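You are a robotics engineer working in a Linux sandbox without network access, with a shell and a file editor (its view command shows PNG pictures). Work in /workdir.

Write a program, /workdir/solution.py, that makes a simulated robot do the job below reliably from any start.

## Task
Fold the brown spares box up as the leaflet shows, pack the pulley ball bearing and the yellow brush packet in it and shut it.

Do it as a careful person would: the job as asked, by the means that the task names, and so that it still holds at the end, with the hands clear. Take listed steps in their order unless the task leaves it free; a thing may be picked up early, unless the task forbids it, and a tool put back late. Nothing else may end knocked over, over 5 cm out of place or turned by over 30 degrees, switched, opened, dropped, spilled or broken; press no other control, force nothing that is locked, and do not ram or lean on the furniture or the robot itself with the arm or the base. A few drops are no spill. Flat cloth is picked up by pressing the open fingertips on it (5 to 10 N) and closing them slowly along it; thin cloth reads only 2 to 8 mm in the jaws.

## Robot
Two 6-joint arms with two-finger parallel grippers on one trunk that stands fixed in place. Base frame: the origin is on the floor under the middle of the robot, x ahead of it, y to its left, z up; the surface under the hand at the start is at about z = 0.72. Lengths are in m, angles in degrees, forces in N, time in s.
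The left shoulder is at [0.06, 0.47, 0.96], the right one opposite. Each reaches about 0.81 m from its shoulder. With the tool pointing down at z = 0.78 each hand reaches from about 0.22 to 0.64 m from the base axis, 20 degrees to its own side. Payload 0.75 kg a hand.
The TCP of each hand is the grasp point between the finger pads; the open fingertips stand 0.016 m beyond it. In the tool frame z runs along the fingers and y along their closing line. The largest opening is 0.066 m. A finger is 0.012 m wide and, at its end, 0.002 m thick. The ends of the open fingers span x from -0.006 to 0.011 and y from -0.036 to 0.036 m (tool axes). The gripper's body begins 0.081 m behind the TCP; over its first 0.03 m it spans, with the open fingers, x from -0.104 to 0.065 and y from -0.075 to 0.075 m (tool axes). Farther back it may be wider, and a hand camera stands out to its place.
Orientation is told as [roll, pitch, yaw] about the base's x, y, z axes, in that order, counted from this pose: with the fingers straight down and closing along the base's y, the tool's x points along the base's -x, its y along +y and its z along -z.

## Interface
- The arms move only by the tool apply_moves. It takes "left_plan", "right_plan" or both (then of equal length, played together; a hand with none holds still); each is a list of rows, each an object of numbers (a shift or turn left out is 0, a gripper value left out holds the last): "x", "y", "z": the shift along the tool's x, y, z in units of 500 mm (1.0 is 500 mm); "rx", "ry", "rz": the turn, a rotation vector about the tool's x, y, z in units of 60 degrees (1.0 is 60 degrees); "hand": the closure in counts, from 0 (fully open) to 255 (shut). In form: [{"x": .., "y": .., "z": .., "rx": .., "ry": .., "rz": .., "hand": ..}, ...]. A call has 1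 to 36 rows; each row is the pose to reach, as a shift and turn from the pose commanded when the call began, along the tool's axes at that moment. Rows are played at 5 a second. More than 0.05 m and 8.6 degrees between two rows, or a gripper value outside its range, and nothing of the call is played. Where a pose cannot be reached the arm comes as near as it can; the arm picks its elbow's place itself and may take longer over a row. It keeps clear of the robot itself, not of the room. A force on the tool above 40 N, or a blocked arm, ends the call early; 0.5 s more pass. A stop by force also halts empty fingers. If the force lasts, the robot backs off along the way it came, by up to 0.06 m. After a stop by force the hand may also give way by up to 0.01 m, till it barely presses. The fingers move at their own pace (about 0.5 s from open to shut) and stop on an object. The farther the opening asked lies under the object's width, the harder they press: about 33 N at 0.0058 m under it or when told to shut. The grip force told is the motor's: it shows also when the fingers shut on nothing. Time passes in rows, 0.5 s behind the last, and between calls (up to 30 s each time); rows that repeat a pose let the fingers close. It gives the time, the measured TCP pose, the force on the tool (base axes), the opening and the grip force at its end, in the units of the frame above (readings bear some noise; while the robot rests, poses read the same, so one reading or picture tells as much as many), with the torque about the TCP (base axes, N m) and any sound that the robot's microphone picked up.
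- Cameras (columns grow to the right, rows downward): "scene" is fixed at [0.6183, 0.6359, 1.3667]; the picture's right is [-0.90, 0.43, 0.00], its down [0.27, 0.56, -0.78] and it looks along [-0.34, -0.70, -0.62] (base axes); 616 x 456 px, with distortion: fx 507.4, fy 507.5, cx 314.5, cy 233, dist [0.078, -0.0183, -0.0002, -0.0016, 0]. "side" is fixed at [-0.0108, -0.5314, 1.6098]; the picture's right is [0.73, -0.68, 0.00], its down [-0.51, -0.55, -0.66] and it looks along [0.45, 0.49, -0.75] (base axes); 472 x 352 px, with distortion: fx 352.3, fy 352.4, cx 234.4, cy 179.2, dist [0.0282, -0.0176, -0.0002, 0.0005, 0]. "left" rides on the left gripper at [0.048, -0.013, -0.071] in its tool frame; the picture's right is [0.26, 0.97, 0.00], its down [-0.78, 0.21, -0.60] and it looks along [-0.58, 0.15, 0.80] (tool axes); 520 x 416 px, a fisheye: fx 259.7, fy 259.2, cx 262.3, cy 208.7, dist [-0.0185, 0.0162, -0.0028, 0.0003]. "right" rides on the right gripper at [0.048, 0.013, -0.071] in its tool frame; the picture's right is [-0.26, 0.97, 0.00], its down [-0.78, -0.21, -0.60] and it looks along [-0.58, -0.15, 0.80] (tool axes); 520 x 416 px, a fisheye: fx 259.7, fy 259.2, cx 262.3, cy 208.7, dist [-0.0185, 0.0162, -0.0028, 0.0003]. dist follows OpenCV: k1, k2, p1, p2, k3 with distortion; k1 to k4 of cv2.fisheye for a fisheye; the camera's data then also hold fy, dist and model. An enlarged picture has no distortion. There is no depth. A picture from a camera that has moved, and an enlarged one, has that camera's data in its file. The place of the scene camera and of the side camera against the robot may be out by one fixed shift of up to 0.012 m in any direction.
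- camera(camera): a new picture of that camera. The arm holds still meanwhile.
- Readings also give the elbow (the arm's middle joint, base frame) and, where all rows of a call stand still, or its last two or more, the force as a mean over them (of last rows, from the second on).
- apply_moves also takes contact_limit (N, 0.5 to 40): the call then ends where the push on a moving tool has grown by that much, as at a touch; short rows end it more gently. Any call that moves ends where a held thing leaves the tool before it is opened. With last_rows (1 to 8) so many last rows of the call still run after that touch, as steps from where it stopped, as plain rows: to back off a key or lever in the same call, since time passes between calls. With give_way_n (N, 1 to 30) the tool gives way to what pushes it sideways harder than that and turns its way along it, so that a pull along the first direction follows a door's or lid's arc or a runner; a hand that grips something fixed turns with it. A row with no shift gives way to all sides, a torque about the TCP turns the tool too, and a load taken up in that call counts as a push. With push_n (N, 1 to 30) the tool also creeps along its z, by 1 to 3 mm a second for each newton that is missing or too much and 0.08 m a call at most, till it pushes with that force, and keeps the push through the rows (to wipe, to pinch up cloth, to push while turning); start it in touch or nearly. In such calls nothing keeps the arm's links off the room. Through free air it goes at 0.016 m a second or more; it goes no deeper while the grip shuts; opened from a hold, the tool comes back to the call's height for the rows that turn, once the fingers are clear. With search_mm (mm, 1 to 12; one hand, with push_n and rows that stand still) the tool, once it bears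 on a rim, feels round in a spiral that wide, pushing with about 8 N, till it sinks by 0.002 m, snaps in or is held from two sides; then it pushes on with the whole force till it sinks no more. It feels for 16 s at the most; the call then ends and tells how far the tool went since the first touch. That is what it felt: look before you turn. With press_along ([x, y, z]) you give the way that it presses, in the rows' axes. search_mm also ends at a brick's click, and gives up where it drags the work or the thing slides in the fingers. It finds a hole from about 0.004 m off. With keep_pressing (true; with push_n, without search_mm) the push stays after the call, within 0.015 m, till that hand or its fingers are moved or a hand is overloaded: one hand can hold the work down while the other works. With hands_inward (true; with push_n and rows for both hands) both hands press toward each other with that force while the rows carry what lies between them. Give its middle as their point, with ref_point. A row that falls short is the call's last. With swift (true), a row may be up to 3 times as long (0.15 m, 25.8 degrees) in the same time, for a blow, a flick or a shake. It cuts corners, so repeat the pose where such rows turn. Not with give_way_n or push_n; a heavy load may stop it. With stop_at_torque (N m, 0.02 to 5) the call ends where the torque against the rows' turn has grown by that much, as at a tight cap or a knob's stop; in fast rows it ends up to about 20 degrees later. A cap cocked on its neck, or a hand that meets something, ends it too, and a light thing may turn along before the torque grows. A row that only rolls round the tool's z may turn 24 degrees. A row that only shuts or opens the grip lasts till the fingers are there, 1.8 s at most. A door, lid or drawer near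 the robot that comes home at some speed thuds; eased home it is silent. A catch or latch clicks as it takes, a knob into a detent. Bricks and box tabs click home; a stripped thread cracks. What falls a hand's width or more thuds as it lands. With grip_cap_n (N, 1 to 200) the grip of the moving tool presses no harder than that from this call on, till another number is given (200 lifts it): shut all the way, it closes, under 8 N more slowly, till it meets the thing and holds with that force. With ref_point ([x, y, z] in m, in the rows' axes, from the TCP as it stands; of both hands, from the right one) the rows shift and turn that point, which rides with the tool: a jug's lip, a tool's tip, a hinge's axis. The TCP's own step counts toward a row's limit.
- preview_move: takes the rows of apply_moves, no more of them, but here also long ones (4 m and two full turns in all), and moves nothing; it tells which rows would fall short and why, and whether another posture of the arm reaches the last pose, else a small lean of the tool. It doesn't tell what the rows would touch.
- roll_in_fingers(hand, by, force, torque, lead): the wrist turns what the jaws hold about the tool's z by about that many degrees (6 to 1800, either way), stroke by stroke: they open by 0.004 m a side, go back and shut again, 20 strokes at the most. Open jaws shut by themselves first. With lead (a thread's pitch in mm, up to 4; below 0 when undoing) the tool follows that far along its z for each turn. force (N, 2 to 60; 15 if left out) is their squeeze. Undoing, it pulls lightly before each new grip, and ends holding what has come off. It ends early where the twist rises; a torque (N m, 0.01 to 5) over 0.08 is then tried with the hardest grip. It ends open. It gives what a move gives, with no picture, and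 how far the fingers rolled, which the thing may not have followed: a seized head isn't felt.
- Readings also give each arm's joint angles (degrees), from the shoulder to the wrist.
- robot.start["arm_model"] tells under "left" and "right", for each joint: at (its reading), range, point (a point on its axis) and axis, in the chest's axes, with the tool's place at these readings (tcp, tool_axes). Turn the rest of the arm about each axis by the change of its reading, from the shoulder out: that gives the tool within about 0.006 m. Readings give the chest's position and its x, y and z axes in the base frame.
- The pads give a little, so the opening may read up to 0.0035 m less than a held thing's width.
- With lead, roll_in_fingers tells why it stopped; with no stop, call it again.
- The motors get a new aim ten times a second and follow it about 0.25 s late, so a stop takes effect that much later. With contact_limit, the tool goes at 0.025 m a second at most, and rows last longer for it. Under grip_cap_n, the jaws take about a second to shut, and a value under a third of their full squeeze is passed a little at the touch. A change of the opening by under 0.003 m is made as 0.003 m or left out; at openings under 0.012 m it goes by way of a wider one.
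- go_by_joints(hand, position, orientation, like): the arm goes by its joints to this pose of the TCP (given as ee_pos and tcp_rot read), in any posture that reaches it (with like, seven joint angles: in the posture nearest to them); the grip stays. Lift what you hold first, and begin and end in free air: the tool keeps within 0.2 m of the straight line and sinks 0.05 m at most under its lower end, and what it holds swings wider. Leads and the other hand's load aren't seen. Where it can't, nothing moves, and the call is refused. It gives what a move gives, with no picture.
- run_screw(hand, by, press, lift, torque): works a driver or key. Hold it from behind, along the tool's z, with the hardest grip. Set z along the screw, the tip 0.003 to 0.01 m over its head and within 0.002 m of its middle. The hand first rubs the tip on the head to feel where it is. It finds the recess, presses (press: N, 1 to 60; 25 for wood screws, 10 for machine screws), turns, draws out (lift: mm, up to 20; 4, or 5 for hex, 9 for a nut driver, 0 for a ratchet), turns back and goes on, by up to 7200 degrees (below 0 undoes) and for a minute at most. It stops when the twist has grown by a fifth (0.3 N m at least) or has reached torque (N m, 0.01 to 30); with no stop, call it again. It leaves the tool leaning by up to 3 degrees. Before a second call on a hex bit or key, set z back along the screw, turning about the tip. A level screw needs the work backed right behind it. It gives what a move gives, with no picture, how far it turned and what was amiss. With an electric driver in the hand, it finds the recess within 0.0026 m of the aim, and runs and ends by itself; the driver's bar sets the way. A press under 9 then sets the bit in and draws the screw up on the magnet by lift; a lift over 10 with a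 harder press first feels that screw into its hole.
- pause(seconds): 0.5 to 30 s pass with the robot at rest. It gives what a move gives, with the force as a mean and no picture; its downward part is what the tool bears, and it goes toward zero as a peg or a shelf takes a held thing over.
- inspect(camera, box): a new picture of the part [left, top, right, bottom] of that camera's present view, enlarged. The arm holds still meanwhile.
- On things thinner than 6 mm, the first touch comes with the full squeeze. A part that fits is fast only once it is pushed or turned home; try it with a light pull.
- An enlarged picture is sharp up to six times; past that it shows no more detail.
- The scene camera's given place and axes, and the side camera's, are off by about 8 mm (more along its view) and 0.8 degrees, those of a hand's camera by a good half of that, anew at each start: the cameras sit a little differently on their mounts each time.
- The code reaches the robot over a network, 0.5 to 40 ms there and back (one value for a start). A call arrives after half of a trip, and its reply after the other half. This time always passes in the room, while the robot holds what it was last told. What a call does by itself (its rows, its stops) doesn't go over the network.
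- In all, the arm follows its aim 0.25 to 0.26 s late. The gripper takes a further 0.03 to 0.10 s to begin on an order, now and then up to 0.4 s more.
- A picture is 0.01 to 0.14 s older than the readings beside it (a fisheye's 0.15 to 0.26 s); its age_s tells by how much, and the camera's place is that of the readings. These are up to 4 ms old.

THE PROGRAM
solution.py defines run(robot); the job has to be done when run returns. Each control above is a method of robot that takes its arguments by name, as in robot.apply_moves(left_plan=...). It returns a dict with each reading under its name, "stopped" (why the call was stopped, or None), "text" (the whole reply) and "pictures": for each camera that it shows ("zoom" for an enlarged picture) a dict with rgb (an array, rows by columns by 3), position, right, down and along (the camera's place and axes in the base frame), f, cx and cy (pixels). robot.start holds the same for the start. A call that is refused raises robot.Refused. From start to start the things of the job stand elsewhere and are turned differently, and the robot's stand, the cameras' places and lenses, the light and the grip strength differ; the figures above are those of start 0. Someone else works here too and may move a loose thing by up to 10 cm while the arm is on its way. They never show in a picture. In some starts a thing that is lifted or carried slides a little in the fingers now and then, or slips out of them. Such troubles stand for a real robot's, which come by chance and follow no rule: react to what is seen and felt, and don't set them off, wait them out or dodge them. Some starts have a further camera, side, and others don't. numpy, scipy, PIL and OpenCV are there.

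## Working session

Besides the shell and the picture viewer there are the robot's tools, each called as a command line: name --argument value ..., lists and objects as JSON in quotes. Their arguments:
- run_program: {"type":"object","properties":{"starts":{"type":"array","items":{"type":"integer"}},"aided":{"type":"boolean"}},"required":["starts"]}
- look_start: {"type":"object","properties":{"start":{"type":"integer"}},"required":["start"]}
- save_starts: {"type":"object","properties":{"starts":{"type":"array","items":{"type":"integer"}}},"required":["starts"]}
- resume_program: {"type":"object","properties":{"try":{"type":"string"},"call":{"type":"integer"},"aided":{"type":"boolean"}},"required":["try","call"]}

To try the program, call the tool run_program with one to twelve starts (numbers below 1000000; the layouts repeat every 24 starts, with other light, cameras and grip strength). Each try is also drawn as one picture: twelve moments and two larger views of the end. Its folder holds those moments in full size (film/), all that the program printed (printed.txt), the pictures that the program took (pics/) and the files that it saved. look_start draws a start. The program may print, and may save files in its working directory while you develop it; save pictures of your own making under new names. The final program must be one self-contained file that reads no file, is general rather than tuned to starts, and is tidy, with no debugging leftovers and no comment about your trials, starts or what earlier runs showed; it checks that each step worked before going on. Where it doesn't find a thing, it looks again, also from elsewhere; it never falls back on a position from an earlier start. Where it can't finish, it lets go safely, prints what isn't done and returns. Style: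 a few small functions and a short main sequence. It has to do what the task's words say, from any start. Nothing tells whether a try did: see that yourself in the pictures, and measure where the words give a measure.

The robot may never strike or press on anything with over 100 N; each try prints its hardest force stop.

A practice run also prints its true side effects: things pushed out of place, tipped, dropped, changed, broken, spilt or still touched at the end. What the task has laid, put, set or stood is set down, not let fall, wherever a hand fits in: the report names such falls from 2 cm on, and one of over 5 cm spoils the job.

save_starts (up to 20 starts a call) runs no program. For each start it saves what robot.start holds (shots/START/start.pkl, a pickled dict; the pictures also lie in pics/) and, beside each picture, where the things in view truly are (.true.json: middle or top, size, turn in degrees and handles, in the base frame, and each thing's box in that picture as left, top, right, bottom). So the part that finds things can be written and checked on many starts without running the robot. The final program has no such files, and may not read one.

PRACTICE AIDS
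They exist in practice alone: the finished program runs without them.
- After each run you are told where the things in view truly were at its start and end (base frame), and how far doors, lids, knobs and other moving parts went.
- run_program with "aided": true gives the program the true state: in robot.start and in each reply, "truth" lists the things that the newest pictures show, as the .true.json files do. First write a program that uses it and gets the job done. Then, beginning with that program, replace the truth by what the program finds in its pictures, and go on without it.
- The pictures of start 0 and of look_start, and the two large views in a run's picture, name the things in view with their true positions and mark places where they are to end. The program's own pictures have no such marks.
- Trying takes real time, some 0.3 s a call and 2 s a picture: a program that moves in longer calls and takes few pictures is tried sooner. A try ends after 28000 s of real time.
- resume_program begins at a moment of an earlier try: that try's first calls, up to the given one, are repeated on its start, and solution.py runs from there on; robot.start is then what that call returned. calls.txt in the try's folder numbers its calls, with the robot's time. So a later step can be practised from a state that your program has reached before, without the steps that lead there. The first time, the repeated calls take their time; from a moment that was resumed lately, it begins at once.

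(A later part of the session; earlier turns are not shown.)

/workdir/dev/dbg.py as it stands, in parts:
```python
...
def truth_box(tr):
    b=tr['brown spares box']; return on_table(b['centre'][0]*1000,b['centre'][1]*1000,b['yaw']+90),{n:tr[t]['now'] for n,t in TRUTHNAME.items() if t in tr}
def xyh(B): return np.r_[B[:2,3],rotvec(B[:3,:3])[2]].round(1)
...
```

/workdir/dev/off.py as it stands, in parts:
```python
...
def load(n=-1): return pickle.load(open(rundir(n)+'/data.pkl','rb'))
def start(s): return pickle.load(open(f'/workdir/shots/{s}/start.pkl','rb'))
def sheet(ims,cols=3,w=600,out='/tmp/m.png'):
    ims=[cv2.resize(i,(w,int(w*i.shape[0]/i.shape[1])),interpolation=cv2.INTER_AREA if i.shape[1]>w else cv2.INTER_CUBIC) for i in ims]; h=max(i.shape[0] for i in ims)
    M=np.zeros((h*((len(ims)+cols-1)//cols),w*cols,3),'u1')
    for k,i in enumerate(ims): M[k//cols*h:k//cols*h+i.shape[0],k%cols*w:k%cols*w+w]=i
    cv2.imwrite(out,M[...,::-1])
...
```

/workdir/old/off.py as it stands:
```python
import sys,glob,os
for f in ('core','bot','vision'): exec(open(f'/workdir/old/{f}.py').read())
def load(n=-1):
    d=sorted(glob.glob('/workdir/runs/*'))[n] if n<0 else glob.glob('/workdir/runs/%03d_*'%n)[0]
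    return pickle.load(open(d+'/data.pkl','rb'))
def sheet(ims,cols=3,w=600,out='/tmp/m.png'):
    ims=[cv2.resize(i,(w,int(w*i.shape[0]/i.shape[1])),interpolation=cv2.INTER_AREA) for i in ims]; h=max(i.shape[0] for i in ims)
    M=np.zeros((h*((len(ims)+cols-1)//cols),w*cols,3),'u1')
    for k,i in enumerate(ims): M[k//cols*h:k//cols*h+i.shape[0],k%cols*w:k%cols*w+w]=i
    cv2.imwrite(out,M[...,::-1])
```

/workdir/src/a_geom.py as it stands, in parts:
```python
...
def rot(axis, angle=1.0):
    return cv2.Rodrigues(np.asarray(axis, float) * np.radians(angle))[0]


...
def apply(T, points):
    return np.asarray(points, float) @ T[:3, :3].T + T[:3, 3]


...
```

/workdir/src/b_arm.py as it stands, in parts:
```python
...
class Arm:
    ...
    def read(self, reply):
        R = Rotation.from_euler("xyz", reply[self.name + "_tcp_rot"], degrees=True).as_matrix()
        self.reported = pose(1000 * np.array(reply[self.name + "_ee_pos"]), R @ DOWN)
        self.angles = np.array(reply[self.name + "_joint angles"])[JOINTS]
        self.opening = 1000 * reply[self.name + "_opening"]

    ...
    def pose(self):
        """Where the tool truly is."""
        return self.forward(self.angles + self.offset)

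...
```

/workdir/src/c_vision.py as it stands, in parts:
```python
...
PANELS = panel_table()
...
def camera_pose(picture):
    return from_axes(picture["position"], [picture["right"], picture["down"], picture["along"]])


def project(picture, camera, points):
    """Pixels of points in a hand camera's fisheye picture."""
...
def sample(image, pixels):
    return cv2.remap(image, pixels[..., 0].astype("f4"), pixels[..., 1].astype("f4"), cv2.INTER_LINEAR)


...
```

View /workdir/start0/pics/000_scene.png

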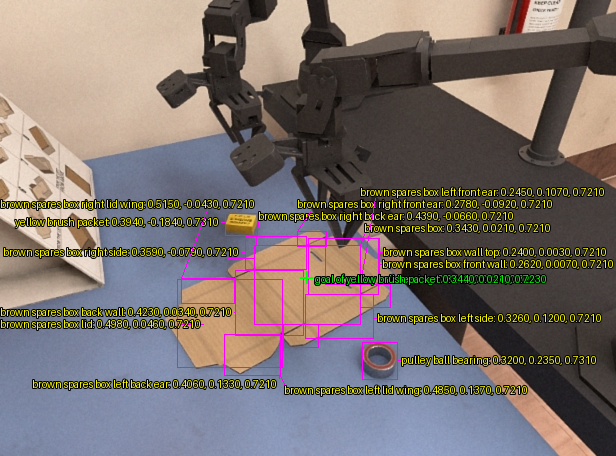

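```bash
cd /workdir && cat dev/clear.py dev/e11.py dev/e10.py dev/layouts.py; python3 -c "
import pickle
d=pickle.load(open('dev/all.pkl','rb')); print(type(d), len(d)); k=list(d)[0] if isinstance(d,dict) else 0; print(k, str(d[k])[:1500])"; ls shots shots/0 shots/0/pics; ls runs
```

```text
from scipy.spatial import cKDTree
def _box(x,y,z,d=8):
    g=np.stack(np.meshgrid(*[np.linspace(a,b,max(2,int((b-a)/d)+2)) for a,b in(x,y,z)],indexing='ij'),-1); m=np.ones(g.shape[:3],bool); m[1:-1,1:-1,1:-1]=False; return g[m]
def hand_cloud(name,op):
    s=-1 if name=='left' else 1
    F=[]
    for sg in(1,-1):
        for d in np.arange(0,98,4.):
            for x in np.linspace(max(-4-.32*d,-27),min(8+.3*d,27),5):
                for y in(min(.1*d,7),min(2+.36*d,25)): F.append([x,sg*(op/2+y),16-d])
    a=np.linspace(0,6.28,14); W=[[36*np.cos(t),36*np.sin(t),z] for t in a for z in np.arange(-225,-149,12)]
    return np.array(F),np.vstack([_box((-22,22),(-75,75),(-111,-81)),_box((-45,12),(-24,24),(-150,-111)),_box((-122,-45),(-24,24),(-152,-102)),_box((20,65),(s*13-12,s*13+12),(-108,-78)),W])
_C={}
def cloud(arm,q,op):
    k=(arm.name,round(op))
    if k not in _C: _C[k]=hand_cloud(arm.name,op)
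    T,p,_=arm.chain(q); F,Bd=_C[k]; d=unit(p[2]-p[4]); e1=unit(np.cross(d,Z)); e2=np.cross(d,e1)
    fore=np.array([p[4]+d*l+30*(np.cos(t)*e1+np.sin(t)*e2) for l in range(0,200,25) for t in np.linspace(0,6.28,8)])
    return apply(T,F),np.vstack([apply(T,Bd),fore])
def card_cloud(B,ang,names=None):
    Fr=panel_frames(ang); out=[]
    for i,n in enumerate(PANELS):
        P=apply(Fr[i],SPOTS[OWNER==i]) if (OWNER==i).any() else np.zeros((0,3))
        if names is None or n in names: out.append(P[P[:,2]>5])
    return apply(B,np.vstack(out))
def dist(A,Bc): return cKDTree(A).query(Bc)[0].min() if len(A) and len(Bc) else 999
def platform(P): return np.hypot(np.maximum(P[:,0]-190,0),np.maximum(P[:,2]-835,0)).min()
def margin(arm,q): return min((q-arm.limits[0]).min(),(arm.limits[1]-q).min())
def main(robot):
    job=TrueJob(robot,21,'ears'); h=job.hands; L,R=h.arms
    frame=job.box@pose([-61.5,0,0],rot(Z,180))
    s=Stroke(h,R,frame,180,15); held=pressing_pose(L,apply(job.box,[10,0,0])); w=82.5
    arrive(h,{L:up(held,60),R:s.at(w+20,70)},{L:0,R:50}); press(h,{L:held})
    def say(t):
        job.look(); F=panel_frames(job.angles)[list(PANELS).index('inner')]; p=apply(inv(F)@inv(job.box)@frame,s.tip())-[-144,0,1.5]
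        print(t,s.tip().round(1),'rel',p[[0,2]].round(1),[job.angles[k] for k in('front','rim','inner')],np.round(robot.last['right_force']))
    s.go((w+5,10)); s.go((w+5,0),step=3); s.go((w,0,-8,0),least=6); say('push')
    a0=0
    for a in (10,20,30,40,50,60,70):
        s.go(*[(39.1+arc(43.4,b)[0],arc(43.4,b)[1]+1,*np.add(arc(-8,b),arc(1.2,b+90))) for b in np.arange(a0+2.5,a+.1,2.5)]); a0=a; say(a)
    s.go((39+arc(55,a)[0],arc(55,a)[1]),least=3); s.go((w+14,arc(55,a)[1])); h.wait(.5); say('released')
    s=Stroke(h,R,frame,180,40); s.go((w+14,25)); s.go((w+5,7),step=5); s.go((w-9,7),step=4); say('under')
    s.push_over(w,105,3); say('over'); let_go(h,[L]); job.zoom(250); job.mark('front'); assert job.angles['front']>20
    roll_wall(job,R,180); h.picture(R); arrive(h,{},{}); job.zoom(250); job.mark('rolled')
def main(robot):
    job=TrueJob(robot,21,'ears'); h=job.hands; L,R=h.arms
    s=Stroke(h,R,job.box@pose([-61.5,0,0],rot(Z,180)),180); held=pressing_pose(L,apply(job.box,[10,0,0])); w=82.5
    arrive(h,{L:up(held,60),R:s.at(w+20,70)},{L:0,R:50}); press(h,{L:held})
    def say(t):
        job.look(); F=panel_frames(job.angles)[list(PANELS).index('inner')]; e=apply(F,[-144,0,1.5]); e=np.array([-61.5-e[0],e[2]])
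        print(t,s.tip().round(1),'rel',(s.tip()[[0,2]]-e).round(1),[job.angles[k] for k in('front','rim','inner')],np.round(robot.last['right_force']),R.drift[:3].round(1)); return s.tip()[0]-e[0]
    for push,tilt in ((8,40),(13,40),(8,15)):
        print('trial',push,tilt); s=Stroke(h,R,job.box@pose([-61.5,0,0],rot(Z,180)),180,tilt)
        s.go((w-8,20),(w-8,2),step=6); s.go((w-8,15),(w+5,10)); s.go((w+5,0),step=3); s.go((w,0,-push,0),least=6); say('push')
        for z in (2,4,6,7.5,9,10.5,12,14,16,19):
            s.go((np.sqrt(w*w-z*z),z,-push,1),least=2)
            if say(z)<-5: break
        s.go((w+10,z+3),(w+14,25))
    s.go((w+20,70)); let_go(h,[L])
exec(open('/workdir/dev/off.py').read())
ims=[]; U=np.full((560,500,3),255,'u1')
px=lambda P:np.round(np.c_[250-np.asarray(P)[:,1]*500,480-np.asarray(P)[:,0]*500]).astype('i4')
def rect(t): 
    c=np.array(t['centre']); s=t['size']; return apply(pose(c,rot(Z,t['yaw'])),[[a*s[0]/2,b*s[1]/2,0] for a,b in((1,1),(1,-1),(-1,-1),(-1,1))])
ALL={}
for s in range(24):
    tr={}
    for f in glob.glob(f'shots/{s}/pics/*.true.json'):
        for t in json.load(open(f))['things']: tr[t['name'].replace('brown spares box ','')]=t
    ALL[s]=tr
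    im=np.full((480,500,3),255,'u1')
    for g in np.arange(0,1,.1): cv2.polylines(im,[px([[g,-.5],[g,.5]]),px([[0,g-.5],[1,g-.5]])],0,(225,225,225))
    cv2.polylines(im,[px([[.19,-.5],[.19,.5]])],0,(0,0,0))
    B,_=truth_box(tr)
    for n,(_,_,_,poly) in PANELS.items(): cv2.polylines(im,[px(apply(B,np.c_[np.array(poly)/1000,np.zeros(len(poly))]))],1,(160,100,20))
    for n,t in tr.items():
        if 'size' in t and 'centre' in t and n!='brown spares box':
            col={'l':(0,0,255),'p':(255,0,0),'y':(200,200,0)}.get(n[0],(0,200,0))
            cv2.polylines(im,[px(rect(t))],1,col,2); cv2.polylines(U,[px(rect(t))],1,col,1)
    cv2.putText(im,str(s),(5,400),0,1,(0,0,0),2); ims.append(im[20:420])
for g in np.arange(0,1,.1): cv2.polylines(U,[px([[g,-.5],[g,.5]]),px([[0,g-.5],[1,g-.5]])],0,(200,200,200))
pickle.dump(ALL,open('dev/all.pkl','wb'))
sheet(ims+[U[20:420]],5,380)
print({n for tr in ALL.values() for n in tr})
<class 'dict'> 24
0 {'brown spares box': {'name': 'brown spares box', 'centre': [0.343, 0.021, 0.721], 'size': [0.163, 0.123, 0.003], 'yaw': -81.0, 'tilt': 0, 'foot_top_z': [0.72, 0.723], 'box': [62, -15, 221, 116]}, 'pulley ball bearing': {'name': 'pulley ball bearing', 'centre': [0.32, 0.235, 0.731], 'size': [0.052, 0.052, 0.022], 'yaw': -49.0, 'tilt': 0, 'foot_top_z': [0.72, 0.742], 'box': [301, 40, 353, 89]}, 'inside': {'name': 'brown spares box inside', 'top': [0.344, 0.021, 0.723], 'size': [0.136, 0.086], 'yaw': -81.0}, 'yellow brush packet': {'name': 'yellow brush packet', 'centre': [0.394, -0.184, 0.731], 'size': [0.056, 0.038, 0.022], 'yaw': -34.0, 'tilt': 0, 'foot_top_z': [0.72, 0.742], 'box': [8, 51, 52, 113]}, 'right side': {'name': 'brown spares box right side', 'centre': [0.359, -0.079, 0.721], 'moves': 'turns', 'axis': [-0.99, -0.16, 0.0],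 'pivot': [0.356, -0.06, 0.721], 'now': 0.0, 'shut_open': [90.0, 0.0], 'box': [42, 3, 121, 112]}, 'right back ear': {'name': 'brown spares box right back ear', 'centre': [0.439, -0.066, 0.721], 'handles': [[0.454, -0.059, 0.721]], 'moves': 'turns', 'axis': [0.16, -0.99, 0.0], 'pivot': [0.417, -0.07, 0.721], 'now': 0.0, 'shut_open': [90.0, 0.0], 'box': [71, 94, 105, 134]}, 'left back ear': {'name': 'brown spares box left back ear', 'centre': [0.406, 0.133, 0.721], 'handles': [[0.423, 0.128, 0.721]], 'moves': 'turns', 'axis': [0.16, -0.99, 0.0], 'pivot': [0.383, 0.131, 0.721], 'now': 0.0, 'shut_open': [90.0, 0.0], 'box': [210, 90, 239, 127]}, 'righ
shots:
0
1
10
11
12
13
14
15
16
17
18
19
2
20
21
22
23
3
4
5
6
7
8
9

shots/0:
pics
start.pkl

shots/0/pics:
000_left.json
000_left.png
000_left.true.json
000_right.json
000_right.png
000_right.true.json
000_scene.json
000_scene.png
000_scene.true.json
000_side.json
000_side.png
000_side.true.json
003_start1
004_start1
005_start3
006_start16
007_start10
008_start19
009_start19
010_start2
011_start19
012_start3
013_start3
014_start3
015_start3
016_start3
017_start3
018_start3
019_start3
020_start3
021_start3
022_start3
023_start3
024_start3
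025_start3
026_start3
027_start3
028_start3
029_start3
030_start3
031_start3
032_start3
033_start3
034_start3
035_start3
036_start3
037_start3
038_start3
039_start3
040_start3
041_start3
042_start3
043_start3
044_start3
045_start3
046_start3
047_start3
048_start3
049_start3
050_start3
051_start3
052_start3
053_start3
054_start3
055_start3
```

```bash
cd /workdir && cat > /tmp/a.py <<'E'
exec(open('/workdir/dev/off.py').read())
ims=[start(s)['pictures'][c]['rgb'] for s in range(0,12) for c in('left','right')]
sheet(ims,6,320)
E
python3 /tmp/a.py
```

```text
(no output)
```

View /tmp/m.png

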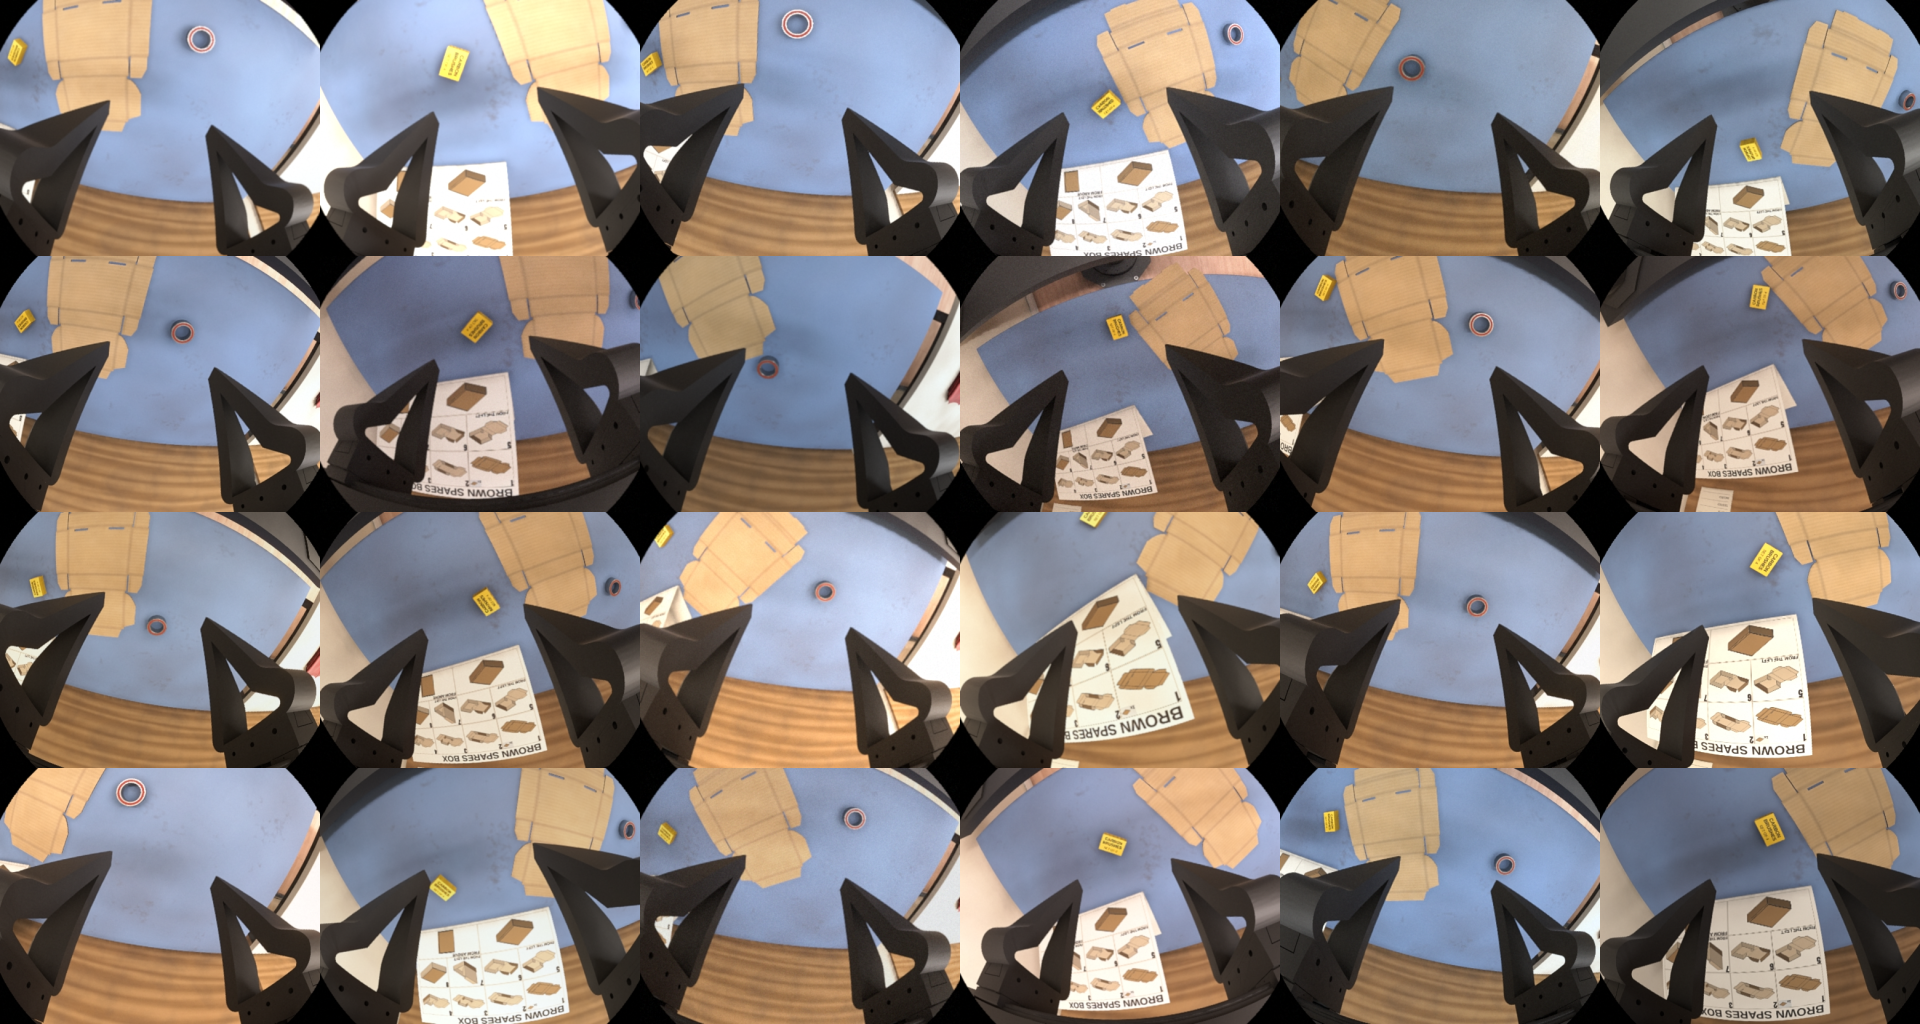

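```bash
cd /workdir && cat > /tmp/a.py <<'E'
exec(open('/workdir/dev/off.py').read())
ALL=pickle.load(open('dev/all.pkl','rb'))
px=lambda P:np.round(np.c_[250-np.asarray(P)[:,1]*.5,400-np.asarray(P)[:,0]*.5]).astype('i4')
def rect(t): 
    c=np.array(t['centre'])*1000; s=np.array(t['size'])*1000; return apply(pose(c,rot(Z,t['yaw'])),[[a*s[0]/2,b*s[1]/2,0] for a,b in((1,1),(1,-1),(-1,-1),(-1,1))])
ims=[]
for s,tr in ALL.items():
    im=np.full((360,500,3),255,'u1')
    for g in np.arange(0,1000,100): cv2.polylines(im,[px([[g,-500],[g,500]]),px([[0,g-500],[1000,g-500]])],0,(225,225,225))
    cv2.polylines(im,[px([[190,-500],[190,500]])],0,(0,0,0))
    B,_=truth_box(tr)
    for n,(_,_,_,poly) in PANELS.items(): cv2.polylines(im,[px(apply(B,np.c_[np.array(poly),np.zeros(len(poly))]))],1,(160,100,20))
    for n,t in tr.items():
        if 'size' in t and 'centre' in t and n!='brown spares box':
            col={'l':(0,0,255),'p':(255,0,0),'y':(200,200,0)}.get(n[0],(0,200,0))
            cv2.polylines(im,[px(rect(t))],1,col,2)
    cv2.putText(im,str(s),(5,340),0,1,(0,0,0),2); ims.append(im)
    print(s,xyh(B).round(),[(n[:4],(np.array(t['centre'][:2])*1000).round().tolist(),t['yaw']) for n,t in tr.items() if 'size' in t and 'centre' in t and n!='brown spares box'])
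sheet(ims,5,380)
E
python3 /tmp/a.py
```

```text
0 [343.  21.   9.] [('pull', [320.0, 235.0], -49.0), ('yell', [394.0, -184.0], -34.0)]
1 [364. -24.   7.] [('pull', [324.0, 164.0], -160.0), ('yell', [423.0, -178.0], 115.0)]
2 [382. 117. -28.] [('pull', [453.0, 305.0], 26.0), ('yell', [482.0, -140.0], 180.0)]
3 [324. -33.  -2.] [('pull', [393.0, 183.0], 169.0), ('yell', [416.0, -233.0], -55.0)]
4 [358. 149.  28.] [('pull', [574.0, 334.0], 160.0), ('yell', [333.0, -31.0], 5.0)]
5 [298. -29.  26.] [('pull', [338.0, 191.0], -116.0), ('yell', [306.0, -195.0], 153.0)]
6 [332. -19.   9.] [('pull', [489.0, 179.0], 162.0), ('yell', [452.0, -191.0], -163.0)]
7 [327. -17. -39.] [('pull', [399.0, 208.0], 121.0), ('yell', [277.0, -275.0], 130.0), ('leaf', [590.0, -403.0], -73.0)]
8 [334. -76.   7.] [('pull', [406.0, 209.0], -98.0), ('yell', [423.0, -239.0], -47.0), ('leaf', [641.0, -420.0], -94.0)]
9 [330.  73. -21.] [('pull', [401.0, 252.0], -11.0), ('yell', [457.0, -264.0], 28.0)]
10 [331.  -1.  30.] [('pull', [319.0, 263.0], -98.0), ('yell', [407.0, -241.0], 50.0)]
11 [ 367. -107.   21.] [('pull', [392.0, 202.0], -75.0), ('yell', [401.0, -275.0], 11.0)]
12 [279.  65. -24.] [('pull', [357.0, 327.0], -165.0), ('yell', [418.0, -160.0], -3.0)]
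13 [357.  23. -33.] [('pull', [479.0, 203.0], 75.0), ('yell', [299.0, -191.0], -38.0)]
14 [354. -36. -20.] [('pull', [239.0, 162.0], 176.0), ('yell', [413.0, -212.0], 42.0)]
15 [316. -63. -20.] [('pull', [312.0, 137.0], -77.0), ('yell', [367.0, -257.0], 74.0), ('leaf', [714.0, -367.0], -91.0)]
16 [357.  27.  15.] [('pull', [447.0, 229.0], 38.0), ('yell', [342.0, -221.0], 172.0)]
17 [329. -14.  19.] [('pull', [457.0, 315.0], 86.0), ('yell', [417.0, -285.0], 137.0)]
18 [429. 135.  29.] [('pull', [359.0, 318.0], -130.0), ('yell', [489.0, -146.0], -177.0)]
19 [399. -20.  81.] [('pull', [325.0, 304.0], 34.0), ('yell', [377.0, -205.0], -129.0)]
20 [377. -39.   9.] [('pull', [497.0, 169.0], 68.0), ('yell', [464.0, -188.0], -21.0), ('leaf', [658.0, -425.0], -90.0)]
21 [377.  69.  29.] [('pull', [311.0, 265.0], -132.0), ('yell', [549.0, -236.0], -103.0)]
22 [300.  51.  29.] [('pull', [291.0, 235.0], 17.0), ('yell', [450.0, -141.0], -178.0)]
23 [326. -35. -27.] [('pull', [350.0, 219.0], 92.0), ('yell', [390.0, -260.0], 111.0)]
```

View /tmp/m.png

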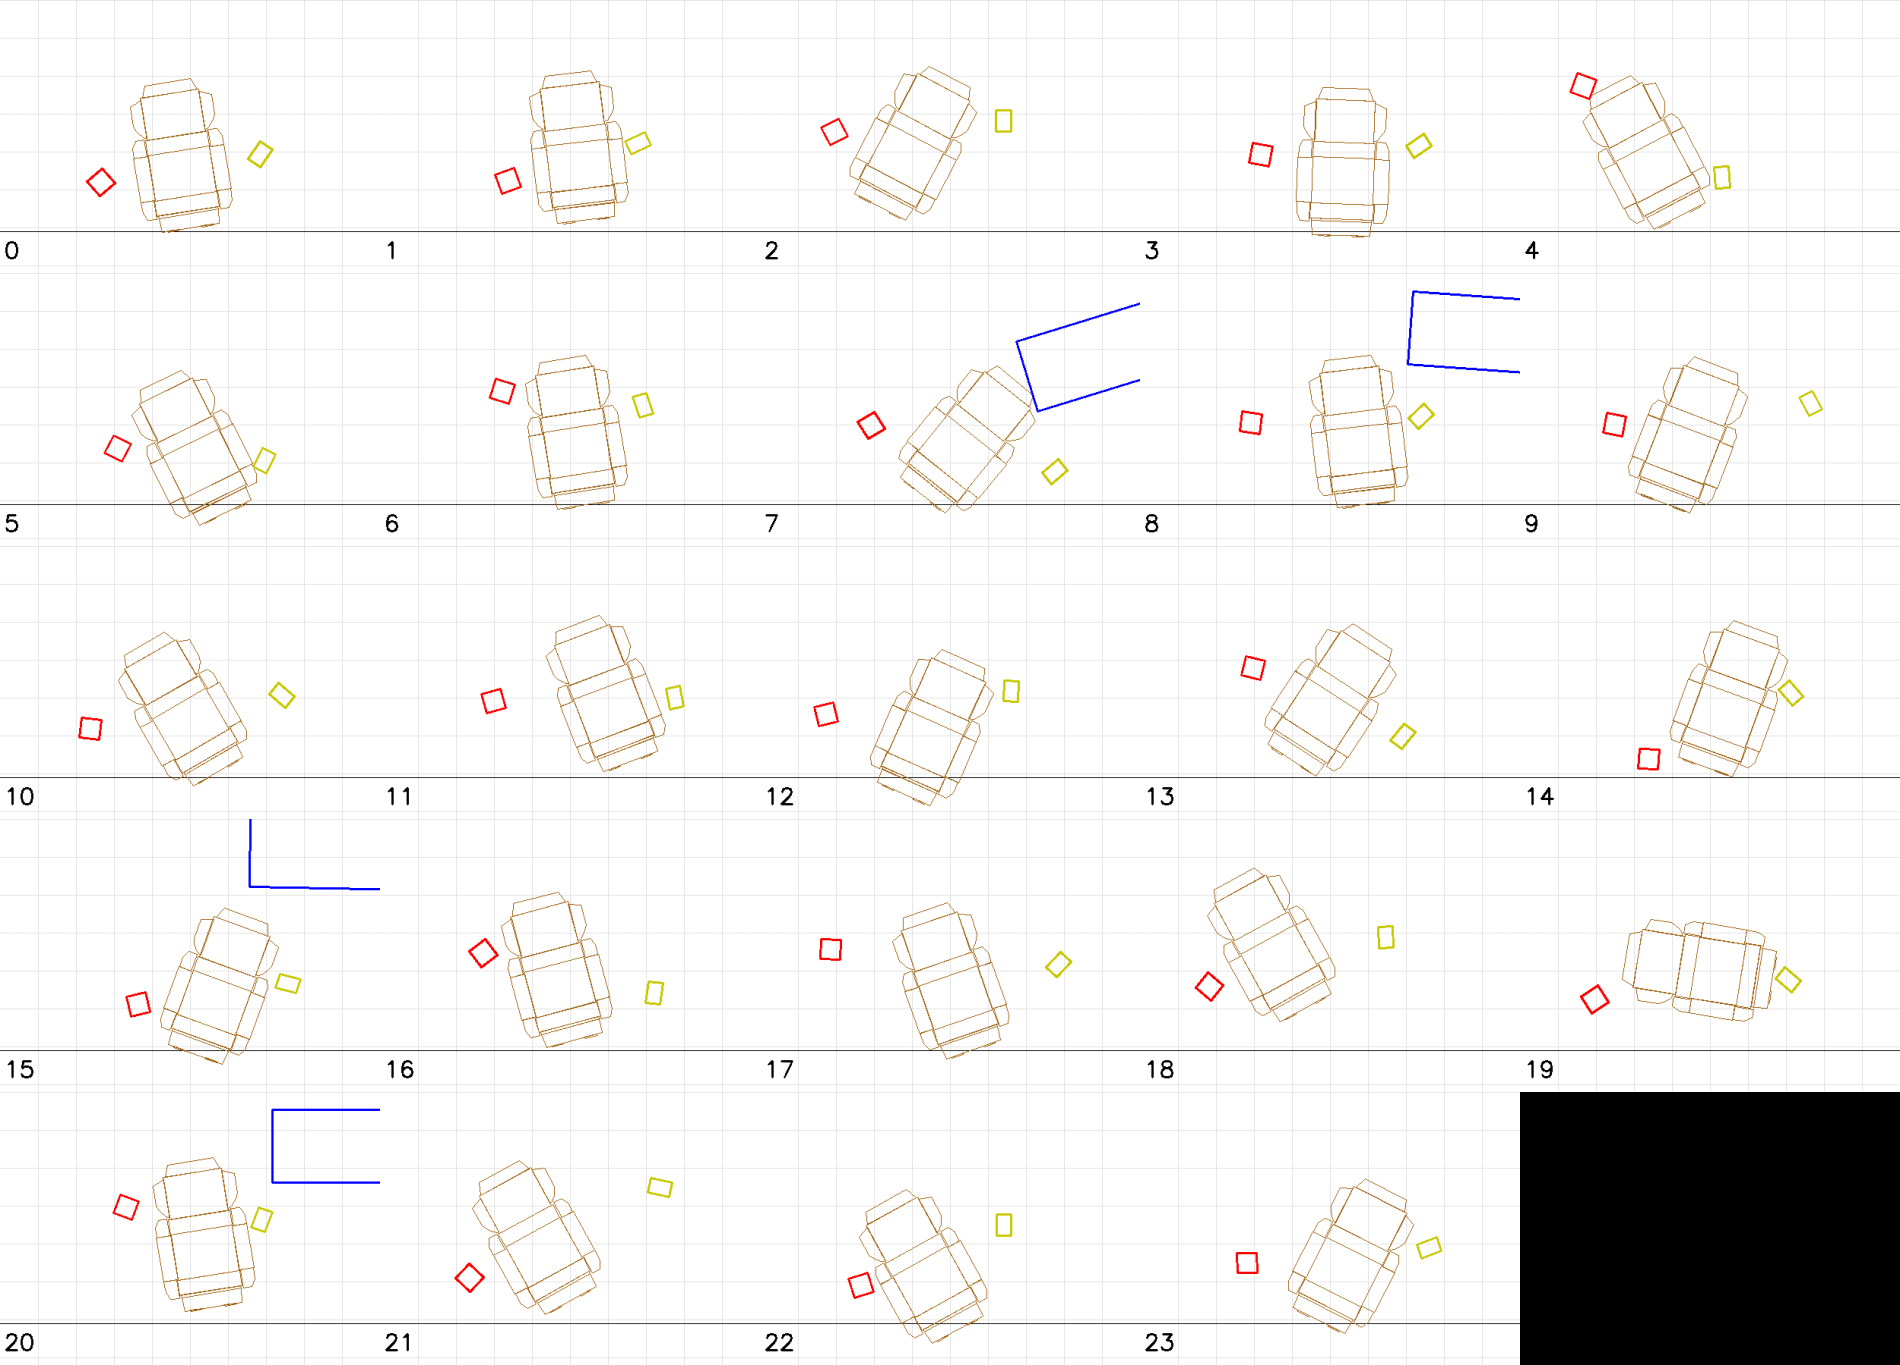

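```bash
cd /workdir && mkdir -p old/v1 && cp src/* dev/*.py old/v1/
cat > /tmp/a.py <<'E'
exec(open('/workdir/dev/off.py').read())
ALL=pickle.load(open('dev/all.pkl','rb'))
ims=[];ims2=[]
for s in range(24):
    p=start(s)['pictures']['left']; C=camera_pose(p); c=np.array(ALL[s]['pulley ball bearing']['centre'])*1000
    g=np.dstack(np.meshgrid(np.arange(-60,60.)+c[0],np.arange(-60,60.)+c[1],[742.],indexing='ij'))
    im=sample(p['rgb'],project(p,C,g)); r,gr,b=im.astype('f4').transpose(2,0,1); S=r+gr+b+30
    f=np.minimum(r-gr,r-2*gr+b)/S
    ims.append(np.hstack([im,np.dstack([np.clip(128+f*800,0,255).astype('u1')]*3)])); print(s,im[5,5],np.percentile(f,[50,95,99]).round(3))
sheet(ims,4,480)
E
python3 /tmp/a.py
```

```text
0 [0 0 0] [-0.029  0.038  0.105]
1 [0 0 0] [-0.034  0.03   0.142]
2 [198 163 118] [-0.037  0.069  0.177]
3 [125 141 170] [-0.034  0.07   0.162]
4 [155 130  96] [-0.046  0.102  0.165]
5 [137 146 167] [-0.021  0.059  0.147]
6 [137 150 172] [-0.026  0.091  0.151]
7 [180 194 226] [-0.02   0.079  0.123]
8 [148 159 185] [-0.023  0.073  0.145]
9 [0 0 0] [-0.02   0.039  0.176]
10 [145 159 185] [-0.028  0.048  0.103]
11 [133 154 189] [-0.045  0.057  0.112]
12 [192 216 255] [-0.033  0.025  0.147]
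13 [132 149 181] [-0.031  0.086  0.154]
14 [0 0 0] [-0.021  0.039  0.119]
15 [165 184 215] [-0.033  0.022  0.141]
16 [133 144 167] [-0.026  0.086  0.145]
17 [145 158 178] [-0.022  0.058  0.161]
18 [0 0 0] [-0.05   0.024  0.122]
19 [179 194 216] [-0.025  0.051  0.095]
20 [158 162 184] [-0.014  0.109  0.15 ]
21 [164 175 204] [-0.018  0.061  0.161]
22 [0 0 0] [-0.021  0.023  0.095]
23 [151 170 204] [-0.039  0.044  0.106]
```

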